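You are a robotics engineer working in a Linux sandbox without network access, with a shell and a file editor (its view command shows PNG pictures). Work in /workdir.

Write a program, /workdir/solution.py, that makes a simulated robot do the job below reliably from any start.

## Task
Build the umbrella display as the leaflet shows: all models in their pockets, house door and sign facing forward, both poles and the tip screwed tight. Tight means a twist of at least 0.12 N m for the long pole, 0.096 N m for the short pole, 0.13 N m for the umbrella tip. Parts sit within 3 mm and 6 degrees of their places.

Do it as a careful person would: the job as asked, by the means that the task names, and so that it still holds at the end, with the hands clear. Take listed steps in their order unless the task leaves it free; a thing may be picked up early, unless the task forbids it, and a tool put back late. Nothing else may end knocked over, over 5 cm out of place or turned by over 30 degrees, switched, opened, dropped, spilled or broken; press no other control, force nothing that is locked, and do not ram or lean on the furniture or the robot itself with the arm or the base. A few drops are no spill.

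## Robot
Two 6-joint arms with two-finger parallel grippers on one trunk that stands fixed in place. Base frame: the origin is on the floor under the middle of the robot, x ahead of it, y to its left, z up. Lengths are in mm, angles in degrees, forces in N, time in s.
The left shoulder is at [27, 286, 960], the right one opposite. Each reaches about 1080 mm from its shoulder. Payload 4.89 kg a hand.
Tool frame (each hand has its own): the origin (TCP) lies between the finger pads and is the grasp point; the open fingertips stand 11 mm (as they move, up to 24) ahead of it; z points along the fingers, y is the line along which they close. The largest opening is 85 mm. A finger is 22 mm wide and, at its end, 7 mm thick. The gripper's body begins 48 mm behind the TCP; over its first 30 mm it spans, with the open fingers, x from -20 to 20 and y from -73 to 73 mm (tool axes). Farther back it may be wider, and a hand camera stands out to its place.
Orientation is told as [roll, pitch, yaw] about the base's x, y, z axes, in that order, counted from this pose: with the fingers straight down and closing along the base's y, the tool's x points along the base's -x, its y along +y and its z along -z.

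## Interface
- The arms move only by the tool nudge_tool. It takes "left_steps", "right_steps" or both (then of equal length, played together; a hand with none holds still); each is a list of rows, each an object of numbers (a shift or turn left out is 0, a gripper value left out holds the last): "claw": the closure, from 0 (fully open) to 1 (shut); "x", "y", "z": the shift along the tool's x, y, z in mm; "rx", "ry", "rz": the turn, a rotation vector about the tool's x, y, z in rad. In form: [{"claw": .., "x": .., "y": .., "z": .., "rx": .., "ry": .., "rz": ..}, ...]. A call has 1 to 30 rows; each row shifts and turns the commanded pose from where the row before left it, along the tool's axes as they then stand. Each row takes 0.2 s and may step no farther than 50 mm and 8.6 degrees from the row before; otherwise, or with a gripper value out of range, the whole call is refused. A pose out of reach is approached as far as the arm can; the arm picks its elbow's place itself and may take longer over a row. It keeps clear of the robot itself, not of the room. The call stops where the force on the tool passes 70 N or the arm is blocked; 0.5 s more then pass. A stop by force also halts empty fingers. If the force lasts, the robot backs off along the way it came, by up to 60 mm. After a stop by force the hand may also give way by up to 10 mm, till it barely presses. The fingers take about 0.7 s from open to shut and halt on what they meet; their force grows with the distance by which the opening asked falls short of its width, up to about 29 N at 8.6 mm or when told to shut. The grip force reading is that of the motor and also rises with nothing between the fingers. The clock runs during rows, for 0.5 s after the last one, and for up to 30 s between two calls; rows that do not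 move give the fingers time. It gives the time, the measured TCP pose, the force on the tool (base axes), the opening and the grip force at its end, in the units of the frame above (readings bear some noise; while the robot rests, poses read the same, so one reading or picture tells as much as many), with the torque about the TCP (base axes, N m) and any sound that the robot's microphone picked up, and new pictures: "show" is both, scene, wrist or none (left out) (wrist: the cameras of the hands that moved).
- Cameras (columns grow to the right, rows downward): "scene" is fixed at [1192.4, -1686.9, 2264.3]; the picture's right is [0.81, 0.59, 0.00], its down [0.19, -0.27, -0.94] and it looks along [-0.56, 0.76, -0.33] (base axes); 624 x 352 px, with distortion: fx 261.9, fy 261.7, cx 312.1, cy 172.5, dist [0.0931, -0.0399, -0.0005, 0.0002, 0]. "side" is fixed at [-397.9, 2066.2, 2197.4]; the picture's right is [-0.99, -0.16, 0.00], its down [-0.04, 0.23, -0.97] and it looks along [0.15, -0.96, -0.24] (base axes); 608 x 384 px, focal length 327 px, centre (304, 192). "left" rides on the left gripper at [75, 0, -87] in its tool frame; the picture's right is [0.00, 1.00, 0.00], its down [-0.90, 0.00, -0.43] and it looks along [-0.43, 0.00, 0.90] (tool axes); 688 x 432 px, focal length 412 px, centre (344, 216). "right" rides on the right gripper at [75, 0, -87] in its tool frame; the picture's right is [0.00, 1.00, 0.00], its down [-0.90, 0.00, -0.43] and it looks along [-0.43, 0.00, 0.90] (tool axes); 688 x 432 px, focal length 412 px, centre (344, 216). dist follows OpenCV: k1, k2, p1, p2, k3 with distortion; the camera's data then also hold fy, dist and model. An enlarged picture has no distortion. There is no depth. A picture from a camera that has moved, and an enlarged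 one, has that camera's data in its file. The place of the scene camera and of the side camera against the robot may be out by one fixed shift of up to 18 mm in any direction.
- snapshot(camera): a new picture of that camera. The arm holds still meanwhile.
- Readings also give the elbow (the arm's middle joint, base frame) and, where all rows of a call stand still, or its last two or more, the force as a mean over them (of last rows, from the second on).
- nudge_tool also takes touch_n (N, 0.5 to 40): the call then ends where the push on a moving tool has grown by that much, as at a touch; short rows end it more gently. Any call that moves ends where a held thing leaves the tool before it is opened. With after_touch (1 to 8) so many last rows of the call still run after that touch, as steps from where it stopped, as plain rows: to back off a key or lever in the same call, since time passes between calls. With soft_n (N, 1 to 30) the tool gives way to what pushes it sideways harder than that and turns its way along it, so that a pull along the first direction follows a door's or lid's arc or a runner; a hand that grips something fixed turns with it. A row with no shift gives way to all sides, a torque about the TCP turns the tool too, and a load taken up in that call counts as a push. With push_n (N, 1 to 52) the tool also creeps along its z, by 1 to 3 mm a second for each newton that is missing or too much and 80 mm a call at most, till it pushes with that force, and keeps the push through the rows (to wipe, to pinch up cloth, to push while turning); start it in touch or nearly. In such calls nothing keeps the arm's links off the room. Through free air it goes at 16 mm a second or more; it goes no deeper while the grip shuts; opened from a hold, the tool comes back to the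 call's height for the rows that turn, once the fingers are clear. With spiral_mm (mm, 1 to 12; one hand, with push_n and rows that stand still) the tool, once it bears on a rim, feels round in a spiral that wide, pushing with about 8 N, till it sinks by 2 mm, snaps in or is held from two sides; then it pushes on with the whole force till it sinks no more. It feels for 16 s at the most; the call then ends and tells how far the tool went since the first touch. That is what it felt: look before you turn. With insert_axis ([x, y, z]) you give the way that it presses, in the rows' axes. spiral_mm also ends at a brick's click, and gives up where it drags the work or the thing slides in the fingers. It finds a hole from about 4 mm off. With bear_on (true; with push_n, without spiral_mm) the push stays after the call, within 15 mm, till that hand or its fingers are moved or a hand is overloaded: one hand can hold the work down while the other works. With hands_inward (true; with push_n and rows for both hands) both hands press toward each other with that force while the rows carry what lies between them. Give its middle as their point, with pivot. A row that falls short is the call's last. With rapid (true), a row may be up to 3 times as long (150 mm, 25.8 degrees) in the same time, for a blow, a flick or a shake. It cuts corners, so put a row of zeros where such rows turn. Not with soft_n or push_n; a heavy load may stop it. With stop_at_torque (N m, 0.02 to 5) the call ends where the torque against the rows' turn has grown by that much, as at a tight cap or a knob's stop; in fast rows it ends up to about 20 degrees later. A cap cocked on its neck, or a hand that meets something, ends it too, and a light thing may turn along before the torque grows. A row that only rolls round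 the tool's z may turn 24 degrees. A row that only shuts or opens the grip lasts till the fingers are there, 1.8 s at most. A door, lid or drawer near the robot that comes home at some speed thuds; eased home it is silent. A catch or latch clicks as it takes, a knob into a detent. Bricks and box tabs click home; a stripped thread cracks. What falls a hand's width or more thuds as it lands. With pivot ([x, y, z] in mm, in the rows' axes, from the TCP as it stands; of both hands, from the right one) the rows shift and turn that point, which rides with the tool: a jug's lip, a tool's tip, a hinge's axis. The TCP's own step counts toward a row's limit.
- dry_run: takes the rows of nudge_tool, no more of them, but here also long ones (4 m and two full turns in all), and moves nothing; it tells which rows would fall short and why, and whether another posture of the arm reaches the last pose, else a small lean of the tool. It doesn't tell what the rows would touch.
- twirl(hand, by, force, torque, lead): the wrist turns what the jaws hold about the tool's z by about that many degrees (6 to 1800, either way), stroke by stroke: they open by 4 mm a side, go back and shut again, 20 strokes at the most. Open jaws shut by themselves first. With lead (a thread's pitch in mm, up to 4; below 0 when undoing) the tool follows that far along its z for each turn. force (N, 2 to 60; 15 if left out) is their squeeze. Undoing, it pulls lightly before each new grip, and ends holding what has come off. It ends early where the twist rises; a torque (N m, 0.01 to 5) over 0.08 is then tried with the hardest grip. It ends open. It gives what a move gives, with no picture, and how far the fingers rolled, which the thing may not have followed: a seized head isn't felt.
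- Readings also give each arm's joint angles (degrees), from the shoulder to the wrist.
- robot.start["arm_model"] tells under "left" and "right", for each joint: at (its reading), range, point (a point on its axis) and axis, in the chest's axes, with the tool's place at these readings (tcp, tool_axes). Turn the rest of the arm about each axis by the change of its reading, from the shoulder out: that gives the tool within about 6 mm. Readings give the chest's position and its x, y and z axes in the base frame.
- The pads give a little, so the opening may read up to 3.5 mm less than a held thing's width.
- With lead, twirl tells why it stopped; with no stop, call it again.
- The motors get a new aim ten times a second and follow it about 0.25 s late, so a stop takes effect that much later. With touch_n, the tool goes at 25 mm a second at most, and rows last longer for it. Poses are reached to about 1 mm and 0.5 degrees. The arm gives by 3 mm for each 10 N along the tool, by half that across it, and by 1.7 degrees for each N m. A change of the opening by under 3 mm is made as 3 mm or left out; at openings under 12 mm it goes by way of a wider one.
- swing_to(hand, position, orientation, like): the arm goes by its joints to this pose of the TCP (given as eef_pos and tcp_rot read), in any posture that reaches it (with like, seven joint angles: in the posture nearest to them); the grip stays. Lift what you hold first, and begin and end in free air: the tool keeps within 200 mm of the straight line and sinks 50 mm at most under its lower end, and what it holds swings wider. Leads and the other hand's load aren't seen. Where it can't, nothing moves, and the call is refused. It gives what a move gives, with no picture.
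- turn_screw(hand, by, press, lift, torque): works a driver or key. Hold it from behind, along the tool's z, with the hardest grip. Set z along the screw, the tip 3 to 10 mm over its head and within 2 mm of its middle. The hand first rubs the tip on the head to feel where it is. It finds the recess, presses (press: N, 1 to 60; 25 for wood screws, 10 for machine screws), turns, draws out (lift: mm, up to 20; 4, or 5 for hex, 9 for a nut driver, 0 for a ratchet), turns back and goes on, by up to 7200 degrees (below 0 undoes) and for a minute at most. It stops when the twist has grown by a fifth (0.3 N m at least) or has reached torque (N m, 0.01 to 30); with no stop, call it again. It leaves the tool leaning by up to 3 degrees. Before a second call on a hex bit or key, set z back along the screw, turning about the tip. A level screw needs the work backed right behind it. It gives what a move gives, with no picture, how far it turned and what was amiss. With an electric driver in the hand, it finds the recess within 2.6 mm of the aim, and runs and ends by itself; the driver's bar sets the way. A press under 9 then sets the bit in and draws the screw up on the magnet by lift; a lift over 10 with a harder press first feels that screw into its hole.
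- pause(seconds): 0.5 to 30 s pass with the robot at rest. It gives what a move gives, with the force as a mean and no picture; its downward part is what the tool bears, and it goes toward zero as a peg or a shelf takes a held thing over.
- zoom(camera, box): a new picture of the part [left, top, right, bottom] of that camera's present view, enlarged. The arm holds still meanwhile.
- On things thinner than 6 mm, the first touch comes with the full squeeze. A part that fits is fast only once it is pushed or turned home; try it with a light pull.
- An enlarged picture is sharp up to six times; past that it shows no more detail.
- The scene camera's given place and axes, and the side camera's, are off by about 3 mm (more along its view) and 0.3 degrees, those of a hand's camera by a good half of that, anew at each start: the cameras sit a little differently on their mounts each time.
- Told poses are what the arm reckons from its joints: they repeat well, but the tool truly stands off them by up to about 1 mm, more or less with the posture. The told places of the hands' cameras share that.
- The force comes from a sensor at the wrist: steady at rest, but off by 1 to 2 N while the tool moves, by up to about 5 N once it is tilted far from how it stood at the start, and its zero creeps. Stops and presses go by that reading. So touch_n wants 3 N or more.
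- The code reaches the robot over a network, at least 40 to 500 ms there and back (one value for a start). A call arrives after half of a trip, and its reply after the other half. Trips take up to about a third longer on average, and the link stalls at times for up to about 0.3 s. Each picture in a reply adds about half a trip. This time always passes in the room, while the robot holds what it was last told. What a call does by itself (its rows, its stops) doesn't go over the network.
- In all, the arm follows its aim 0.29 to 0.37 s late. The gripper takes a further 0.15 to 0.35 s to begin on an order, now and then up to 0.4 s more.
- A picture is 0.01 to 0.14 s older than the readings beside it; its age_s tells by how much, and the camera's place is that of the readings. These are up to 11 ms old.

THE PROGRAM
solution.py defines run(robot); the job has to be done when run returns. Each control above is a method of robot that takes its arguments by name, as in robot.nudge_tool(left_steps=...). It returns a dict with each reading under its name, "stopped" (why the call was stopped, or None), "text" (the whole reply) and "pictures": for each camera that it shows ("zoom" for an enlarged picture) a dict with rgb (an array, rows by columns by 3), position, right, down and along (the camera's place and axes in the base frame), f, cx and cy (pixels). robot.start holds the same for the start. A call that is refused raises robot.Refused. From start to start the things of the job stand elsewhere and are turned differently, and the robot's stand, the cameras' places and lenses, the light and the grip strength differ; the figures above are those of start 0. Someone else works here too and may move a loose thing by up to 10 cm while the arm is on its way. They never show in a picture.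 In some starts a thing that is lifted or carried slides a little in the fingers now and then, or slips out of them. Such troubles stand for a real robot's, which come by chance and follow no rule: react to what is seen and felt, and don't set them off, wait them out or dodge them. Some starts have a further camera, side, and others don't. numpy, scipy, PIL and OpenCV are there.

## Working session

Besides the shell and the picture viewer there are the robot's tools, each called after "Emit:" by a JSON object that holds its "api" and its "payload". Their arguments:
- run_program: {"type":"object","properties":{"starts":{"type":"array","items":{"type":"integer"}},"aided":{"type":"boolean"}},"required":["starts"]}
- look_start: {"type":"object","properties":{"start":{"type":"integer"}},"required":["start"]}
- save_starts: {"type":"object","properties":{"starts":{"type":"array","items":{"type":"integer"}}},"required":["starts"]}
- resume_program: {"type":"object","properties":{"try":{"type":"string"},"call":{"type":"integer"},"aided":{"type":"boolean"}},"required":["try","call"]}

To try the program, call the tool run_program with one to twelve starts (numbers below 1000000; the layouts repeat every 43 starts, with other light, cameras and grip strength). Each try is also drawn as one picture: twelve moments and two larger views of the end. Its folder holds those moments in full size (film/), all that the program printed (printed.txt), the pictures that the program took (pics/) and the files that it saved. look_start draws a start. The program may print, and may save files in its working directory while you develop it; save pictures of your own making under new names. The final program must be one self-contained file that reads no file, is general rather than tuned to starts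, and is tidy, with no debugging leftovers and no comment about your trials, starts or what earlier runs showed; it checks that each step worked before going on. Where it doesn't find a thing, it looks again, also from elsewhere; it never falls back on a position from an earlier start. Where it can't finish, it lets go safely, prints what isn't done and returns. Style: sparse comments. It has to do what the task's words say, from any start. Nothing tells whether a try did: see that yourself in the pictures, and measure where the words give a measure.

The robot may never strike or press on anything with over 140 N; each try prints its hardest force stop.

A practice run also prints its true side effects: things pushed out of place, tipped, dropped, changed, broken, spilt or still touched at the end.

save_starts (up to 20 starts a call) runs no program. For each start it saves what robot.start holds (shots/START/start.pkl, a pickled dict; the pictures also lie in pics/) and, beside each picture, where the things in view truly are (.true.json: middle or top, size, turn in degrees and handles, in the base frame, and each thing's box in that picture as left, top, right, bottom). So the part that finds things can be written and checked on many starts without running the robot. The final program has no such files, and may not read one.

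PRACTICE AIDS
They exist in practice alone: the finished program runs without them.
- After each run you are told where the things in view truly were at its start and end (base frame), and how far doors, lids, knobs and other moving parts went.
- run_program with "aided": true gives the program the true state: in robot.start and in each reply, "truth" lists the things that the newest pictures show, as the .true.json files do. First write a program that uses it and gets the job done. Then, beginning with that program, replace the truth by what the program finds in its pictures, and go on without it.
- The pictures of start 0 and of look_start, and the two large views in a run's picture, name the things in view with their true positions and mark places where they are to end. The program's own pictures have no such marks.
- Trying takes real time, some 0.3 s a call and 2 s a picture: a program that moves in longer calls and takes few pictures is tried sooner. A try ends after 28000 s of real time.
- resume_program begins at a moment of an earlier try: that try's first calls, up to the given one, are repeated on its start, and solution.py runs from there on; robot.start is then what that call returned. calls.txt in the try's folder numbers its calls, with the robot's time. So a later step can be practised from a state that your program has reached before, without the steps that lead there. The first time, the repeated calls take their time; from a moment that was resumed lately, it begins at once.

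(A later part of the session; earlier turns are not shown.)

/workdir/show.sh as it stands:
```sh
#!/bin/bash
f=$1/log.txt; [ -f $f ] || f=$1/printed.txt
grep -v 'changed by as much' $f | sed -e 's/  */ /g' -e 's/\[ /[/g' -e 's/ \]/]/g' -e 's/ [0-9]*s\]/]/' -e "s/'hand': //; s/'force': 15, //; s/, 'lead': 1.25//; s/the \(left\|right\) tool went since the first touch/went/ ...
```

Emit:
{"api": "run_program", "payload": {"starts": [52,53,54,55,56,57,58,59,60,61,62,63], "aided": true}}

```text
start 52: the program ran to its end; ended at 1321 s after 439 calls; force stops 0; side effects: none; picture: runs/026_start52/film.png
truly, at the start (base frame, mm): display house middle [479.0, 57.0, 763.0], turned 97.0 degrees; display boat middle [499.0, -72.0, 755.0], turned -124.0 degrees; display car middle [605.0, -8.0, 755.0], turned 9.0 degrees; display sign middle [460.0, 257.0, 760.0], turned 70.0 degrees; foot ring middle [506.0, 134.0, 745.0], turned -52.0 degrees; umbrella canopy middle [597.0, 386.0, 768.0], turned -1.0 degrees; long pole middle [773.0, -109.0, 789.0], turned -87.0 degrees; short pole middle [771.0, -57.0, 788.0], turned -87.0 degrees; umbrella tip middle [823.0, 53.0, 749.0], turned 178.0 degrees; pole board middle [771.0, -57.0, 753.0], turned -87.0 degrees; display base middle [670.0, 155.0, 759.0], turned -90.0 degrees
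truly, at the end (base frame, mm): display house middle [702.0, 209.0, 777.0], turned -90.0 degrees; display boat middle [704.0, 103.0, 769.0], turned -90.0 degrees; display car middle [644.0, 156.0, 769.0], turned -90.0 degrees; display sign middle [601.0, 155.0, 774.0], turned -90.0 degrees; foot ring middle [689.0, 155.0, 765.0], turned -39.0 degrees; umbrella canopy middle [690.0, 155.0, 880.0], turned -90.0 degrees; umbrella tip middle [690.0, 155.0, 923.0], turned -161.0 degrees; driving monitor middle [595.0, 630.0, 768.0], turned -90.0 degrees; driving monitor middle [660.0, 630.0, 768.0], turned -90.0 degrees; plug-in holder middle [660.0, 608.0, 750.0], turned -90.0 degrees
The display is built.

start 53: the program ran to its end; ended at 1324 s after 461 calls; force stops 0; side effects: none; picture: runs/026_start53/film.png
truly, at the start (base frame, mm): display house middle [721.0, -158.0, 763.0], turned 76.0 degrees; display boat middle [624.0, -161.0, 755.0], turned 28.0 degrees; display car middle [577.0, 19.0, 755.0], turned 44.0 degrees; display sign middle [742.0, 195.0, 760.0], turned 97.0 degrees; foot ring middle [530.0, 88.0, 745.0], turned -7.0 degrees; umbrella canopy middle [601.0, 278.0, 768.0], turned -118.0 degrees; long pole middle [822.0, -265.0, 789.0], turned -98.0 degrees; short pole middle [829.0, -214.0, 788.0], turned -98.0 degrees; umbrella tip middle [508.0, -138.0, 749.0], turned 92.0 degrees; memory stick middle [675.0, 425.0, 773.0], turned -90.0 degrees; antenna middle [745.0, 425.0, 778.0], turned -90.0 degrees; pole board middle [829.0, -214.0, 753.0], turned -98.0 degrees; driving monitor middle [645.0, 480.0, 768.0], turned -90.0 degrees; driving monitor middle [710.0, 480.0, 768.0], turned -90.0 degrees; plug-in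 holder middle [710.0, 458.0, 750.0], turned -90.0 degrees; display base middle [720.0, 5.0, 759.0], turned -90.0 degrees
truly, at the end (base frame, mm): display house middle [751.0, 59.0, 777.0], turned -90.0 degrees; display boat middle [754.0, -47.0, 769.0], turned -90.0 degrees; display car middle [694.0, 5.0, 769.0], turned -90.0 degrees; display sign middle [651.0, 5.0, 774.0], turned -90.0 degrees; foot ring middle [740.0, 5.0, 765.0], turned -47.0 degrees; umbrella canopy middle [739.0, 5.0, 879.0], turned 89.0 degrees; umbrella tip middle [740.0, 5.0, 923.0], turned 130.0 degrees; driving monitor middle [645.0, 480.0, 768.0], turned -90.0 degrees
The display is built.

start 54: the program ran to its end; ended at 2784 s after 1393 calls; force stops 0; side effects: none; picture: runs/026_start54/film.png
truly, at the start (base frame, mm): display house middle [609.0, -113.0, 763.0], turned -60.0 degrees; display boat middle [596.0, 99.0, 755.0], turned 23.0 degrees; display car middle [632.0, -29.0, 755.0], turned -20.0 degrees; display sign middle [607.0, 332.0, 760.0], turned -71.0 degrees; foot ring middle [574.0, 203.0, 745.0], turned 71.0 degrees; umbrella canopy middle [805.0, 395.0, 768.0], turned 13.0 degrees; long pole middle [738.0, -97.0, 789.0], turned -106.0 degrees; short pole middle [752.0, -47.0, 788.0], turned -106.0 degrees; umbrella tip middle [673.0, -99.0, 749.0], turned 72.0 degrees; display base middle [770.0, 155.0, 759.0], turned -90.0 degrees; pole board middle [752.0, -47.0, 753.0], turned -106.0 degrees
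truly, at the end (base frame, mm): display house middle [802.0, 209.0, 777.0], turned -90.0 degrees; display car middle [604.0, 7.0, 755.0], turned -30.0 degrees; display sign middle [724.0, 160.0, 767.0], turned -93.0 degrees; umbrella canopy middle [791.0, 155.0, 880.0], turned 91.0 degrees; umbrella tip middle [790.0, 155.0, 923.0], turned 170.0 degrees; driving monitor middle [695.0, 630.0, 768.0], turned -90.0 degrees
Not done: sign, car

start 55: the program ran to its end; ended at 1134 s after 404 calls; force stops 0; side effects: none; picture: runs/026_start55/film.png
truly, at the start (base frame, mm): display house middle [711.0, -92.0, 763.0], turned 127.0 degrees; display boat middle [598.0, -171.0, 755.0], turned -151.0 degrees; display car middle [592.0, 137.0, 755.0], turned 41.0 degrees; display sign middle [621.0, 314.0, 760.0], turned 29.0 degrees; foot ring middle [612.0, 384.0, 745.0], turned -176.0 degrees; umbrella canopy middle [829.0, 380.0, 768.0], turned -114.0 degrees; long pole middle [874.0, -180.0, 789.0], turned -79.0 degrees; short pole middle [864.0, -129.0, 788.0], turned -79.0 degrees; umbrella tip middle [689.0, 235.0, 749.0], turned -119.0 degrees; pole board middle [864.0, -129.0, 753.0], turned -79.0 degrees; display base middle [770.0, 105.0, 759.0], turned -90.0 degrees; memory stick middle [725.0, 525.0, 773.0], turned -90.0 degrees
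truly, at the end (base frame, mm): display house middle [802.0, 159.0, 777.0], turned -90.0 degrees; display boat middle [804.0, 53.0, 769.0], turned -90.0 degrees; display car middle [744.0, 105.0, 769.0], turned -90.0 degrees; display sign middle [701.0, 105.0, 774.0], turned -90.0 degrees; foot ring middle [790.0, 105.0, 765.0], turned 144.0 degrees; umbrella canopy middle [791.0, 105.0, 880.0], turned -90.0 degrees; umbrella tip middle [790.0, 105.0, 923.0], turned 170.0 degrees; driving monitor middle [695.0, 580.0, 768.0], turned -90.0 degrees
The display is built.

start 56: the program ran to its end; ended at 1257 s after 448 calls; force stops 0; side effects: none; picture: runs/026_start56/film.png
truly, at the start (base frame, mm): display house middle [615.0, 150.0, 763.0], turned -49.0 degrees; display boat middle [627.0, -49.0, 755.0], turned -131.0 degrees; display car middle [766.0, 39.0, 755.0], turned 49.0 degrees; display sign middle [644.0, 447.0, 760.0], turned 73.0 degrees; foot ring middle [606.0, 222.0, 745.0], turned -179.0 degrees; umbrella canopy middle [782.0, 446.0, 768.0], turned -104.0 degrees; long pole middle [848.0, -82.0, 789.0], turned -87.0 degrees; short pole middle [846.0, -30.0, 788.0], turned -87.0 degrees; umbrella tip middle [643.0, 18.0, 749.0], turned -123.0 degrees; display base middle [770.0, 205.0, 759.0], turned -90.0 degrees; memory stick middle [725.0, 625.0, 773.0], turned -90.0 degrees; antenna middle [795.0, 625.0, 778.0], turned -90.0 degrees; driving monitor middle [695.0, 680.0, 768.0], turned -90.0 degrees; plug-in holder middle [760.0, 658.0, 750.0], turned -90.0 degrees; driving monitor middle [760.0, 680.0, 768.0], turned -90.0 degrees; driving monitor middle [825.0, 680.0, 768.0], turned -90.0 degrees
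truly, at the end (base frame, mm): display house middle [802.0, 259.0, 777.0], turned -90.0 degrees; display boat middle [804.0, 153.0, 769.0], turned -90.0 degrees; display car middle [744.0, 205.0, 769.0], turned -90.0 degrees; display sign middle [701.0, 204.0, 774.0], turned -90.0 degrees; umbrella canopy middle [791.0, 205.0, 879.0], turned -87.0 degrees; umbrella tip middle [790.0, 205.0, 923.0], turned 154.0 degrees
The display is built.

start 57: the program ran to its end; ended at 1177 s after 410 calls; force stops 0; side effects: none; picture: runs/026_start57/film.png
truly, at the start (base frame, mm): display house middle [570.0, -181.0, 763.0], turned 100.0 degrees; display boat middle [800.0, -111.0, 755.0], turned 3.0 degrees; display car middle [482.0, 39.0, 755.0], turned -69.0 degrees; display sign middle [509.0, 204.0, 760.0], turned 9.0 degrees; foot ring middle [661.0, -114.0, 745.0], turned -78.0 degrees; umbrella canopy middle [735.0, 286.0, 768.0], turned -11.0 degrees; long pole middle [738.0, -208.0, 789.0], turned -92.0 degrees; short pole middle [740.0, -156.0, 788.0], turned -92.0 degrees; umbrella tip middle [655.0, -207.0, 755.0], turned -43.0 degrees; display base middle [670.0, 55.0, 759.0], turned -90.0 degrees; pole board middle [740.0, -156.0, 753.0], turned -92.0 degrees; leaflet middle [949.0, 118.0, 873.0], turned -88.0 degrees
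truly, at the end (base frame, mm): display house middle [702.0, 110.0, 777.0], turned -90.0 degrees; display boat middle [704.0, 4.0, 769.0], turned -90.0 degrees; display car middle [645.0, 56.0, 769.0], turned -90.0 degrees; display sign middle [601.0, 56.0, 774.0], turned -90.0 degrees; foot ring middle [691.0, 55.0, 765.0], turned -37.0 degrees; umbrella canopy middle [690.0, 56.0, 879.0], turned -91.0 degrees; umbrella tip middle [690.0, 56.0, 923.0], turned -55.0 degrees; driving monitor middle [595.0, 530.0, 768.0], turned -90.0 degrees; driving monitor middle [660.0, 530.0, 768.0], turned -90.0 degrees
The display is built.

start 58: the program ran to its end; ended at 1377 s after 463 calls; force stops 0; side effects: none; picture: runs/026_start58/film.png
truly, at the start (base frame, mm): display house middle [564.0, -248.0, 763.0], turned 129.0 degrees; display boat middle [737.0, -176.0, 755.0], turned 72.0 degrees; display car middle [616.0, -136.0, 755.0], turned 166.0 degrees; display sign middle [575.0, 173.0, 760.0], turned -96.0 degrees; foot ring middle [550.0, 17.0, 745.0], turned 89.0 degrees; umbrella canopy middle [762.0, 235.0, 768.0], turned -82.0 degrees; short pole middle [866.0, -229.0, 788.0], turned -69.0 degrees; umbrella tip middle [736.0, -258.0, 749.0], turned -71.0 degrees; display base middle [720.0, 5.0, 759.0], turned -90.0 degrees; memory stick middle [675.0, 425.0, 773.0], turned -90.0 degrees; antenna middle [745.0, 425.0, 778.0], turned -90.0 degrees; driving monitor middle [645.0, 480.0, 768.0], turned -90.0 degrees; plug-in holder middle [710.0, 458.0, 750.0], turned -90.0 degrees; driving monitor middle [710.0, 480.0, 768.0], turned -90.0 degrees
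truly, at the end (base frame, mm): display house middle [752.0, 59.0, 777.0], turned -90.0 degrees; display boat middle [754.0, -47.0, 769.0], turned -90.0 degrees; display car middle [694.0, 5.0, 769.0], turned -90.0 degrees; display sign middle [651.0, 5.0, 774.0], turned -90.0 degrees; foot ring middle [741.0, 6.0, 765.0], turned 49.0 degrees; umbrella canopy middle [740.0, 5.0, 880.0], turned -91.0 degrees; umbrella tip middle [741.0, 5.0, 923.0], turned -179.0 degrees; driving monitor middle [645.0, 480.0, 768.0], turned -90.0 degrees
The display is built.

start 59: the program ran to its end; ended at 1314 s after 514 calls; force stops 0; side effects: none; picture: runs/026_start59/film.png
truly, at the start (base frame, mm): display house middle [600.0, 254.0, 763.0], turned 31.0 degrees; display boat middle [636.0, -43.0, 755.0], turned 42.0 degrees; display car middle [604.0, 158.0, 755.0], turned -17.0 degrees; display sign middle [656.0, 369.0, 760.0], turned 46.0 degrees; umbrella canopy middle [827.0, 474.0, 768.0], turned -14.0 degrees; long pole middle [817.0, -51.0, 789.0], turned -125.0 degrees; short pole middle [847.0, -8.0, 788.0], turned -125.0 degrees; umbrella tip middle [929.0, 323.0, 749.0], turned 101.0 degrees; memory stick middle [725.0, 625.0, 773.0], turned -90.0 degrees; driving monitor middle [695.0, 680.0, 768.0], turned -90.0 degrees; antenna middle [795.0, 625.0, 778.0], turned -90.0 degrees; pole board middle [847.0, -8.0, 753.0], turned -125.0 degrees; driving monitor middle [760.0, 680.0, 768.0], turned -90.0 degrees; plug-in holder middle [760.0, 658.0, 750.0], turned -90.0 degrees; display base middle [770.0, 205.0, 759.0], turned -90.0 degrees; driving monitor middle [825.0, 680.0, 768.0], turned -90.0 degrees
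truly, at the end (base frame, mm): display house middle [802.0, 259.0, 777.0], turned -90.0 degrees; display boat middle [804.0, 153.0, 769.0], turned -90.0 degrees; display car middle [744.0, 205.0, 769.0], turned -90.0 degrees; display sign middle [701.0, 205.0, 774.0], turned -90.0 degrees; umbrella canopy middle [790.0, 205.0, 879.0], turned -88.0 degrees; umbrella tip middle [790.0, 205.0, 923.0], turned -136.0 degrees; driving monitor middle [695.0, 680.0, 768.0], turned -90.0 degrees
The display is built.

start 60: the program ran to its end; ended at 1096 s after 395 calls; force stops 0; side effects: none; picture: runs/026_start60/film.png
truly, at the start (base frame, mm): display house middle [514.0, 243.0, 763.0], turned -19.0 degrees; display boat middle [591.0, 79.0, 755.0], turned 22.0 degrees; display car middle [586.0, -32.0, 755.0], turned 66.0 degrees; display sign middle [564.0, 409.0, 760.0], turned -92.0 degrees; foot ring middle [588.0, 282.0, 745.0], turned 31.0 degrees; umbrella canopy middle [747.0, 450.0, 768.0], turned 32.0 degrees; long pole middle [769.0, -45.0, 789.0], turned -105.0 degrees; short pole middle [782.0, 5.0, 788.0], turned -105.0 degrees; umbrella tip middle [645.0, -112.0, 749.0], turned -136.0 degrees; display base middle [720.0, 205.0, 759.0], turned -90.0 degrees; pole board middle [782.0, 5.0, 753.0], turned -105.0 degrees; memory stick middle [675.0, 625.0, 773.0], turned -90.0 degrees; antenna middle [745.0, 625.0, 778.0], turned -90.0 degrees; driving monitor middle [645.0, 680.0, 768.0], turned -90.0 degrees
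truly, at the end (base frame, mm): display house middle [752.0, 259.0, 777.0], turned -90.0 degrees; display boat middle [755.0, 153.0, 769.0], turned -90.0 degrees; display car middle [695.0, 204.0, 769.0], turned -90.0 degrees; display sign middle [651.0, 205.0, 774.0], turned -90.0 degrees; foot ring middle [740.0, 205.0, 765.0], turned -10.0 degrees; umbrella canopy middle [740.0, 205.0, 880.0], turned 88.0 degrees; umbrella tip middle [740.0, 205.0, 923.0], turned 166.0 degrees; driving monitor middle [645.0, 680.0, 768.0], turned -90.0 degrees
The display is built.

start 61: the program ran to its end; ended at 1159 s after 421 calls; force stops 0; side effects: none; picture: runs/026_start61/film.png
truly, at the start (base frame, mm): display house middle [584.0, -249.0, 763.0], turned 171.0 degrees; display boat middle [623.0, -97.0, 755.0], turned 156.0 degrees; display car middle [709.0, -194.0, 755.0], turned 94.0 degrees; display sign middle [600.0, 130.0, 760.0], turned 123.0 degrees; foot ring middle [602.0, 295.0, 745.0], turned 53.0 degrees; umbrella canopy middle [781.0, 272.0, 768.0], turned -82.0 degrees; long pole middle [819.0, -262.0, 789.0], turned -92.0 degrees; short pole middle [821.0, -210.0, 788.0], turned -92.0 degrees; umbrella tip middle [715.0, -318.0, 755.0], turned -170.0 degrees; pole board middle [821.0, -210.0, 753.0], turned -92.0 degrees; display base middle [770.0, 5.0, 759.0], turned -90.0 degrees
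truly, at the end (base frame, mm): display house middle [803.0, 60.0, 777.0], turned -90.0 degrees; display car middle [745.0, 6.0, 769.0], turned -90.0 degrees; display sign middle [702.0, 6.0, 774.0], turned -90.0 degrees; umbrella canopy middle [791.0, 5.0, 880.0], turned -91.0 degrees; umbrella tip middle [791.0, 5.0, 923.0], turned -135.0 degrees
The display is built.

start 62: the program ran to its end; ended at 1097 s after 394 calls; force stops 0; side effects: none; picture: runs/026_start62/film.png
truly, at the start (base frame, mm): display house middle [444.0, -167.0, 763.0], turned -94.0 degrees; display boat middle [463.0, 118.0, 755.0], turned 59.0 degrees; display car middle [381.0, -60.0, 755.0], turned -5.0 degrees; display sign middle [665.0, 320.0, 760.0], turned -123.0 degrees; foot ring middle [535.0, 270.0, 745.0], turned -146.0 degrees; umbrella canopy middle [801.0, 193.0, 768.0], turned 15.0 degrees; short pole middle [514.0, -202.0, 788.0], turned -132.0 degrees; pole board middle [514.0, -202.0, 753.0], turned -132.0 degrees; leaflet middle [835.0, -174.0, 873.0], turned -145.0 degrees; display base middle [619.0, 25.0, 759.0], turned -135.0 degrees
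truly, at the end (base frame, mm): display house middle [680.0, 40.0, 777.0], turned -135.0 degrees; display boat middle [606.0, -35.0, 769.0], turned -135.0 degrees; display car middle [601.0, 43.0, 769.0], turned -135.0 degrees; display sign middle [570.0, 74.0, 774.0], turned -135.0 degrees; foot ring middle [634.0, 11.0, 765.0], turned -162.0 degrees; umbrella canopy middle [633.0, 10.0, 880.0], turned 41.0 degrees; umbrella tip middle [633.0, 11.0, 923.0], turned 158.0 degrees
The display is built.

start 63: the program ran to its end; ended at 1230 s after 512 calls; force stops 0; side effects: none; picture: runs/026_start63/film.png
truly, at the start (base frame, mm): display house middle [657.0, -13.0, 763.0], turned 109.0 degrees; display boat middle [733.0, -12.0, 755.0], turned -123.0 degrees; display car middle [619.0, 198.0, 755.0], turned -143.0 degrees; display sign middle [609.0, 366.0, 760.0], turned -158.0 degrees; foot ring middle [591.0, -66.0, 745.0], turned -155.0 degrees; umbrella canopy middle [827.0, 389.0, 768.0], turned -90.0 degrees; long pole middle [834.0, -89.0, 789.0], turned -115.0 degrees; short pole middle [856.0, -42.0, 788.0], turned -115.0 degrees; umbrella tip middle [806.0, -51.0, 749.0], turned -15.0 degrees; display base middle [770.0, 155.0, 759.0], turned -90.0 degrees; memory stick middle [725.0, 575.0, 773.0], turned -90.0 degrees; antenna middle [795.0, 575.0, 778.0], turned -90.0 degrees; driving monitor middle [695.0, 630.0, 768.0], turned -90.0 degrees; plug-in holder middle [760.0, 608.0, 750.0], turned -90.0 degrees; driving monitor middle [760.0, 630.0, 768.0], turned -90.0 degrees; driving monitor middle [825.0, 630.0, 768.0], turned -90.0 degrees
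truly, at the end (base frame, mm): display house middle [802.0, 209.0, 777.0], turned -90.0 degrees; display boat middle [804.0, 104.0, 769.0], turned -90.0 degrees; display car middle [744.0, 155.0, 769.0], turned -90.0 degrees; display sign middle [701.0, 155.0, 774.0], turned -90.0 degrees; foot ring middle [790.0, 156.0, 765.0], turned -127.0 degrees; umbrella canopy middle [790.0, 155.0, 880.0], turned -94.0 degrees; umbrella tip middle [790.0, 155.0, 923.0], turned 125.0 degrees; driving monitor middle [695.0, 630.0, 768.0], turned -90.0 degrees
The display is built.
```

```bash
cd /workdir && ./show.sh runs/026_start54 | grep -n '' | sed -n 1,140p | cut -c1-175
```

```text
1:[29] calibrated left [-0.64 -2.06 -5.5 -0.03 -0.02 -0.05] [769.25 154.67 740.55 -0.07 0.05 -90.08]
2:[29] survey []
3:[29] == house
4:[31] find1 0.82 l [607.8 -113.2 740.3] off [375.5 -15.5 0.2 30.3] err [-1.1 -0.2 1.3] yaw 0 tilt 0/0
5:[33] find2 0.88 l [607.8 -113.3 740.6] off [375.5 -15.2 0.4 30.2] err [-1.3 -0.4 1.7] yaw 0 tilt 0/0
6:[33] plan house left cost 0.4 grip 1 34 open 49 lean 0/0 goal [801.25 208.63 755.5]
7:house: the house has moved
8:[40] find1 0.96 l [564.3 -141.7 740.3] off [422.9 -15.6 0.3 31.] err [-0.8 -0.8 1.3] yaw -0 tilt 0/0
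9:[42] find2 0.92 l [564.7 -141.3 740.9] off [422.4 -15. 0.5 30.9] err [-0.4 -0.4 1.9] yaw -0 tilt 0/0
10:[42] plan house left cost 0.4 grip 1 34 open 49 lean 0/0 goal [801.25 208.63 755.5]
11:[57] took house width 33.6
12:[59] hold stayed 0.79 same 0.4 q 0.92 est-true [-0.1 -0.2 -1.5] tilt 0/0 off [-0.5 -0.7 26.6]
13:[62] hold stayed 0.77 same 0.0 q 0.93 est-true [-0.6 -0.2 -0.9] tilt 0/0 off [0.6 0.2 12.1]
14:[67] sink in -0.9
15:[72] find1 0.74 l [800.9 209.1 754.5] off [0.5 -1.3 0.2 179.8] err [-1. 0.2 1.5] yaw -180 tilt 0/0
16:[74] find2 0.70 l [800.8 208.8 754.7] off [0.7 -1.3 0.3 0.1] err [-1.1 -0.3 1.8] yaw -0 tilt 0/0
17:[74] INSTALLED house cpu 40
18:[74] == boat
19:[76] find1 0.82 l [595.1 98.3 741.] off [207.8 -14.9 0.1 112.5] err [-0.9 -0.7 1.6] yaw -1 tilt 0/0
20:[78] find2 0.77 l [595.1 98.4 740.9] off [209.1 -14.3 0.7 112.7] err [-1. -0.4 1.4] yaw -0 tilt 1/0
21:[78] plan boat left cost 0.3 grip 0 16 open 31 lean 0/0 goal [804.14 102.69 755.33]
22:[90] took boat width 16.0
23:[92] hold stayed 0.85 same -0.0 q 0.68 est-true [1. 0.2 -1.] tilt 0/0 off [-0.3 0.8 26.8]
24:[95] hold stayed 0.82 same 0.2 q 0.68 est-true [1.5 -0. -1.1] tilt 0/0 off [-0.2 -0.5 12.7]
25:[104] sink in -0.6
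26:[109] find1 0.66 l [801.1 102.3 760.] off [1.9 4.5 0.1 1.] err [-3. -0.7 6.5] yaw -1 tilt 0/0
27:[111] find2 0.58 l [803.4 102.6 754.7] off [0.5 -1.1 0.2 0.] err [-0.6 -0.4 1.2] yaw -0 tilt 0/0
28:[111] INSTALLED boat cpu 50
29:[111] == sign
30:[114] find1 0.97 l [605.3 331.5 739.9] off [199.9 -15.7 0.3 19.3] err [-1.6 -0.5 0.4] yaw 0 tilt 0/0
31:[116] find2 0.94 l [605.6 331.6 740.5] off [201.5 -14.7 0.3 19.3] err [-1.4 -0.3 1.] yaw 0 tilt 0/0
32:[116] plan sign left cost 0.5 grip 1 14 open 29 lean 0/0 goal [700.34 153.82 755.21]
33:[125] took sign width 14.1
34:[126] stopped: stopped in row 10 (left hand): the held thing left the tool; the commanded pose is now the measured one [700.0, 153.1, 822.7] [-0.9, 0.1, -0.1]
35:sign: stopped in row 10 (left hand): the held thing left the tool; the commanded pose is now the measured one
36:[130] find1 0.26 l [700.1 153.2 760.] off [1.6 4.2 0.2 90.1] err [-19.9 -7.9 13.5] yaw 92 tilt 0/90
37:[132] find1 0.39 l [699.1 153.5 755.5] off [1.2 0. 0.7 179.9] err [-21.1 -7.5 9.] yaw -178 tilt 1/90
38:[135] find2 0.10 l [699.1 153.5 755.5] off [1.3 0.1 0.7 180.] err [-21.1 -7.5 9.] yaw -178 tilt 1/90
39:[135] find1 0.09 l [699.1 153.5 755.5] off [1.3 0.1 0.7 180.] err [-21.1 -7.5 9.] yaw -178 tilt 1/90
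40:[137] find2 0.29 l [699.1 153.5 755.5] off [0.7 0.2 0.7 179.9] err [-21.1 -7.5 9.] yaw -178 tilt 1/90
41:[137] find1 0.32 l [699.1 153.5 755.5] off [0.7 0.2 0.7 179.9] err [-21.1 -7.5 9.] yaw -178 tilt 1/90
42:[139] find2 0.26 l [699.1 153.5 755.5] off [1.7 0.3 0.7 180.] err [-21.1 -7.5 9.] yaw -178 tilt 1/90
43:[139] find1 0.22 l [699.1 153.5 755.5] off [1.7 0.3 0.7 180.] err [-21.1 -7.5 9.] yaw -178 tilt 1/90
44:[155] find8 0.09 r None off None 
45:[167] find6 0.21 r None off None 
46:[179] find6 0.14 r None off None 
47:sign: the sign was not found
48:[195] find8 0.11 r None off None 
49:[207] find6 0.23 r None off None 
50:[219] find6 0.14 r None off None 
51:sign: the sign was not found
52:[235] find8 0.09 r None off None 
53:[247] find6 0.24 r None off None 
54:[259] find6 0.15 r None off None 
55:sign: the sign was not found
56:[259] FAILED sign cpu 76
57:[259] == car
58:[262] find1 0.66 l [630.8 -28.6 740.6] off [215.4 -14.9 0.2 69.5] err [-1.1 0.4 1.7] yaw -1 tilt 0/0
59:[264] find2 0.69 l [630.7 -28.5 740.4] off [217.2 -13.9 0.4 69.8] err [-1.2 0.4 1.5] yaw -1 tilt 0/0
60:[264] plan car left cost 0.4 grip 1 26 open 41 lean 0/0 goal [745.55 155.76 754.7]
61:[273] took car width 26.0
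62:[275] hold stayed 0.89 same 0.2 q 0.72 est-true [0.7 -1. -0.9] tilt 0/0 off [-1. 2. 25.5]
63:car: the car met something above its place
64:[279] stopped: stopped in row 7 (left hand): the held thing left the tool; the commanded pose is now the measured one [596.0, 94.1, 801.2] [0.3, 0.4, -0.2]
65:car: stopped in row 7 (left hand): the held thing left the tool; the commanded pose is now the measured one
66:[283] find1 0.67 l [589.1 99.1 739.9] off [165.4 -14.5 0.1 0.8] err [-0.8 -1. 1.] yaw -0 tilt 0/0
67:[285] find2 0.70 l [589.1 99.3 740.1] off [165.7 -14.7 0.5 1.5] err [-1. -0.8 1.2] yaw -0 tilt 0/0
68:[285] plan car left cost 0.5 grip 1 26 open 41 lean 0/0 goal [745.38 154.25 754.82]
69:[294] took car width 26.0
70:[296] hold stayed 0.97 same 0.3 q 0.62 est-true [-0.7 -0.5 -1.3] tilt 0/0 off [0.3 1.4 25.7]
71:car: the car met something above its place
72:[301] hold stayed 0.95 same -0.7 q 0.71 est-true [0.4 0.1 -0.8] tilt 0/0 off [155.5 -140. 7.5]
73:[308] find1 0.71 l [604.1 -1.1 740.1] off [210.1 -14.9 0. 60.7] err [-0.9 -0.1 1.1] yaw -0 tilt 0/0
74:[310] find2 0.70 l [604. -0.8 740.5] off [211. -13.7 0.2 61.3] err [-1. 0.2 1.6] yaw 0 tilt 0/0
75:[310] plan car left cost 0.4 grip 1 26 open 41 lean 0/0 goal [745.53 155.71 754.65]
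76:[322] took car width 26.0
77:[324] hold stayed 0.85 same 0.4 q 0.56 est-true [0. -0. -1.1] tilt 0/0 off [-1.3 0.8 25.5]
78:car: the car met something above its place
79:[329] hold stayed 0.93 same -0.1 q 0.75 est-true [-0.1 -0.1 -1.3] tilt 0/0 off [62. -148.3 9.3]
80:[336] find1 0.58 l [596.3 92.5 740.2] off [160.9 -14.3 0.1 0.2] err [-0.7 -0.5 1.2] yaw 0 tilt 0/0
81:[338] find2 0.64 l [596.4 92.7 740.5] off [161.4 -14.3 0.5 0.9] err [-0.7 -0.4 1.5] yaw 0 tilt 1/0
82:[338] plan car left cost 0.5 grip 1 26 open 41 lean 0/0 goal [745.69 154.12 754.87]
83:[349] took car width 26.0
84:[351] hold stayed 0.97 same 0.1 q 0.65 est-true [-0.7 -0.9 -1.4] tilt 0/0 off [0.1 2. 25.9]
85:car: the car met something above its place
86:[356] hold stayed 0.02 [0.0, -1.0, 0.3, 2.3] q 0.73 est-true [0.5 0. -2.] tilt 1/1 off [154.5 -141. 6.9]
87:[363] find1 0.72 l [603.9 -0. 741.6] off [209.9 -13.4 0.1 59.2] err [-1.1 -0. 2.6] yaw 0 tilt 0/0
88:[365] find2 0.69 l [604.3 -0.1 740.3] off [209.7 -14.6 0.6 59.4] err [-0.6 0. 1.4] yaw 0 tilt 1/0
89:[365] plan car left cost 0.3 grip 1 26 open 41 lean 0/0 goal [744.58 155.79 755.03]
90:[380] took car width 26.0
91:[382] hold stayed 0.91 same 0.4 q 0.60 est-true [-0.5 -0.1 -1.] tilt 0/0 off [-0.8 0.8 24.4]
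92:car: the car met something above its place
93:[387] hold stayed 0.04 [0.0, -1.2, 0.2, 4.3] q 0.73 est-true [0.2 -0.1 -0.6] tilt 1/1 off [155.1 -140.8 4.4]
94:[394] find1 0.71 l [603.6 -0.1 740.2] off [210.2 -14.7 0. 59.5] err [-0.4 -0.1 1.3] yaw -1 tilt 0/0
95:[396] find2 0.71 l [603.2 -0.1 740.7] off [210.4 -14.2 0.7 59.5] err [-0.7 0.1 1.7] yaw -1 tilt 1/0
96:[396] plan car left cost 0.3 grip 1 26 open 41 lean 0/0 goal [744.65 155.68 754.99]
97:[410] took car width 26.0
98:[412] hold stayed 0.92 same -0.0 q 0.64 est-true [0.3 -0.1 -1.2] tilt 0/0 off [-0.8 1. 24.6]
99:car: the car met something above its place
100:[417] hold stayed 1.00 same 0.0 q 0.74 est-true [0.3 -0.1 -1.] tilt 0/1 off [153.6 -141.1 8.8]
101:[424] find1 0.72 l [603.9 -0.3 740.1] off [209.8 -14.9 0. 60.2] err [-0.1 -0.3 1.1] yaw -1 tilt 0/0
102:[426] find2 0.71 l [603.5 -0.4 740.7] off [210.1 -14.3 0.7 60.3] err [-0.3 -0.3 1.8] yaw -1 tilt 1/0
103:[426] plan car left cost 0.4 grip 1 26 open 41 lean 0/0 goal [744.95 154.99 754.98]
104:[438] took car width 26.0
105:[440] hold stayed 0.92 same 0.5 q 0.60 est-true [-0.4 0. -1.6] tilt 0/0 off [0.2 1.9 26.1]
106:car: the car met something above its place
107:[445] hold stayed 1.00 same -0.5 q 0.73 est-true [0.5 -0.6 -1.8] tilt 0/0 off [155.2 -140.6 8.7]
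108:[452] find1 0.67 l [603.9 0.2 740.1] off [209.6 -14.9 0. 59.6] err [-1.1 0.2 1.1] yaw -1 tilt 0/0
109:[454] find2 0.68 l [603.6 0. 740.4] off [209.9 -14.6 0.6 59.6] err [-1.3 0.1 1.4] yaw -1 tilt 1/0
110:[454] plan car left cost 0.4 grip 1 26 open 41 lean 0/0 goal [744.58 155.56 755.02]
111:[463] took car width 26.0
112:[465] hold stayed 0.91 same 0.6 q 0.59 est-true [-0.3 -0.2 -1.7] tilt 0/0 off [-0. 1.4 26.3]
113:car: the car met something above its place
114:[470] hold stayed 0.98 same -0.9 q 0.62 est-true [0. -0.6 -1.2] tilt 0/1 off [62.3 -148.7 8.5]
115:[477] find1 0.64 l [596.5 93.4 740.8] off [160.2 -14.2 0.1 60.3] err [-0.5 0.4 1.8] yaw 0 tilt 0/0
116:[479] find2 0.65 l [596.6 93.1 740.3] off [160.3 -14.7 0.5 60.1] err [-0.3 0.2 1.3] yaw 0 tilt 1/0
117:[479] plan car left cost 0.4 grip 1 26 open 41 lean 0/0 goal [744.65 154.54 754.9]
118:[493] took car width 26.0
119:[495] hold stayed 0.92 same 0.3 q 0.58 est-true [-0.2 -0.5 -1.6] tilt 0/0 off [-0.1 0.5 26.]
120:car: the car met something above its place
121:[500] hold stayed 0.99 same -0.4 q 0.84 est-true [0.8 0.1 -1.4] tilt 1/1 off [155.5 -140.4 9.2]
122:[506] find1 0.68 l [604. -1.2 740.] off [210.3 -14.9 0.2 59.4] err [-0.9 -0.2 1.1] yaw -1 tilt 0/0
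123:[508] find2 0.69 l [603.8 -1.3 740.2] off [210.6 -14.8 1.2 59.7] err [-1. -0.1 1.2] yaw -1 tilt 1/0
124:[508] plan car left cost 0.4 grip 1 26 open 41 lean 0/0 goal [744.29 155.53 754.96]
125:[519] took car width 26.0
126:[521] hold stayed 0.89 same 0.0 q 0.59 est-true [-0.5 -0.3 -0.9] tilt 0/0 off [-1.7 0.7 24.4]
127:car: the car met something above its place
128:[526] hold stayed 0.88 same -0.1 q 0.81 est-true [0.2 -0.7 -0.9] tilt 0/1 off [61.7 -147.6 10.]
129:[533] find1 0.63 l [596.9 92.5 740.4] off [159.6 -15.4 0.3 0.2] err [-1.2 -0.6 1.4] yaw -0 tilt 0/0
130:[535] find2 0.67 l [597. 92.8 740.8] off [161.1 -14.1 0.6 0.4] err [-1.1 -0.3 1.8] yaw -0 tilt 1/0
131:[535] plan car left cost 0.5 grip 1 26 open 41 lean 0/0 goal [745.86 154.39 754.94]
132:[549] took car width 26.0
133:[551] hold stayed 0.93 same 0.4 q 0.69 est-true [-0.2 -0. -1.2] tilt 0/1 off [-0.1 2.8 24.6]
134:car: the car met something above its place
135:[556] hold stayed 0.98 same -0.5 q 0.83 est-true [1.3 0. -1.7] tilt 0/1 off [155.2 -141. 10.6]
136:[563] find1 0.71 l [604.1 -0.5 740.9] off [209.6 -14.1 0.1 60.3] err [-0.9 -0.5 1.9] yaw 0 tilt 0/0
137:[565] find2 0.70 l [604.1 -0.8 740.3] off [209.8 -14.7 0.8 60.3] err [-0.7 -0.7 1.4] yaw 0 tilt 1/0
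138:[565] plan car left cost 0.4 grip 1 26 open 41 lean 0/0 goal [744.81 154.8 755.]
139:[574] took car width 26.0
140:[576] hold stayed 0.92 same 0.3 q 0.59 est-true [0.1 -0. -0.9] tilt 0/0 off [-0.4 0.9 25.4]
```

View /workdir/runs/026_start54/film.png

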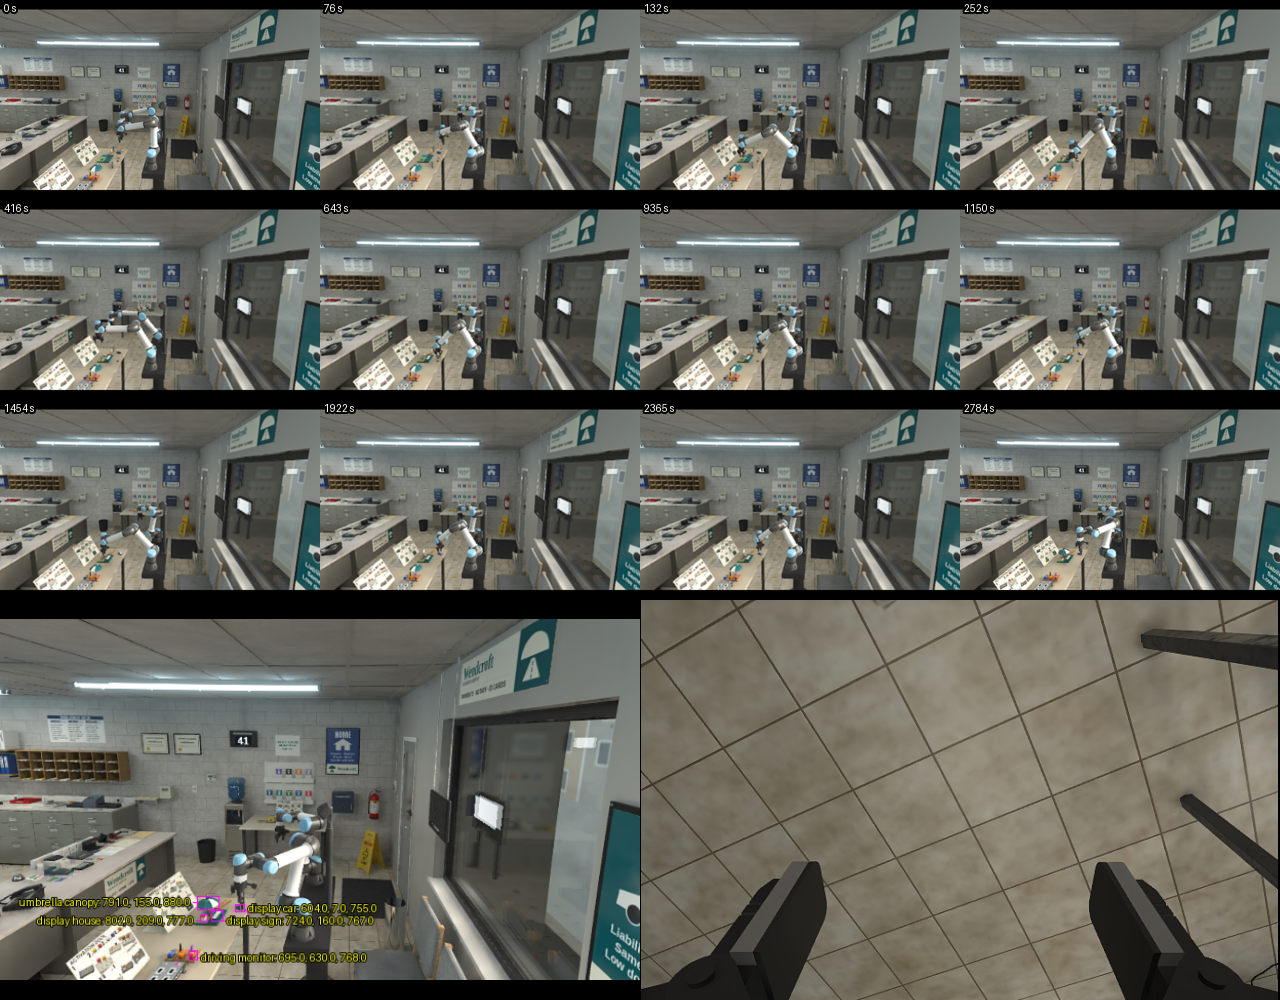

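```bash
cd /workdir && cat dev/t_show.py; cat dev/views.py; ls runs/026_start54/pics | head -5; python - <<'E'
import cv2, numpy as np
ims=[cv2.imread('/workdir/runs/026_start54/o%03d.jpg'%i) for i in (130,132,135,137)]
cv2.imwrite('/workdir/pics/m.png', np.vstack([np.hstack(ims[:2]),np.hstack(ims[2:])]))
E
```

```text
exec(open('dev/views.py').read())
ims=[]; name=sys.argv[1]
for a in sys.argv[2:]:
    run,c=a.split(':'); R=Run('runs/'+run); v=R.view(int(c)); p=np.array(v.truth[NAME.get(name,name)]['centre'])
    ims.append(crop(cv2.resize(np.ascontiguousarray(v.rgb[::-1,::-1,::-1]),None,fx=2,fy=2),v,p,75,2))
mont(ims,'pics/m.png',4,1,sys.argv[2:])
exec(open('/workdir/dev/replay.py').read())
from types import SimpleNamespace as NS
import re
NAME = {'base': 'display base', 'house': 'display house', 'boat': 'display boat', 'sign': 'display sign', 'car': 'display car', 'canopy': 'umbrella canopy', 'tip': 'umbrella tip'}
def tw(T): return np.r_[T[:3,3],np.degrees(untwist(T)[3:])].round(2)
class Run:
    def __init__(s,run):
        s.run=run; s.fake=Fake(run); s.rec=s.fake.rec
        s.arms={h:Arm(s.fake,h) for h in('left','right')}
        snaps=[(kw['camera'],o['pictures'][kw['camera']]['file']) for k,kw,o in s.rec if k=='snapshot'][:8]
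        for h,a in s.arms.items():
            a.table_colour=np.median([cv2.imread(f)[:300:4,::4,::-1] for c,f in snaps if c==h],axis=(0,1,2))
        for m in re.finditer(r'calibrated (\w+) \[([^\]]*)\]',open(run+'/log.txt').read()):
            v=np.array(m.group(2).split(),float); s.arms[m.group(1)].lens_fix=twist(np.r_[v[:3],np.radians(v[3:])])
    def view(s,i):
        k,kw,o=s.rec[i]; h=kw['camera']; j=i
        while h+'_eef_pos' not in s.rec[j][2]: j-=1
        a=s.arms[h]; a.read(s.rec[j][2]); p=dict(o['pictures'][h]); p['rgb']=cv2.imread(p['file'])[:,:,::-1]
        v=View(p,a); v.truth={t['name']:t for t in o.get('truth',[])}; v.width=a.width
        return v
def crop(im,v,c,r=70,k=3):
    u=v.size-1-v.project(c); x,y=np.clip(u,r,v.size-r).astype(int)
    return im[(y-r)*k:(y+r)*k,(x-r)*k:(x+r)*k]
000_left.json
000_left.png
000_right.json
000_right.png
000_scene.json
```

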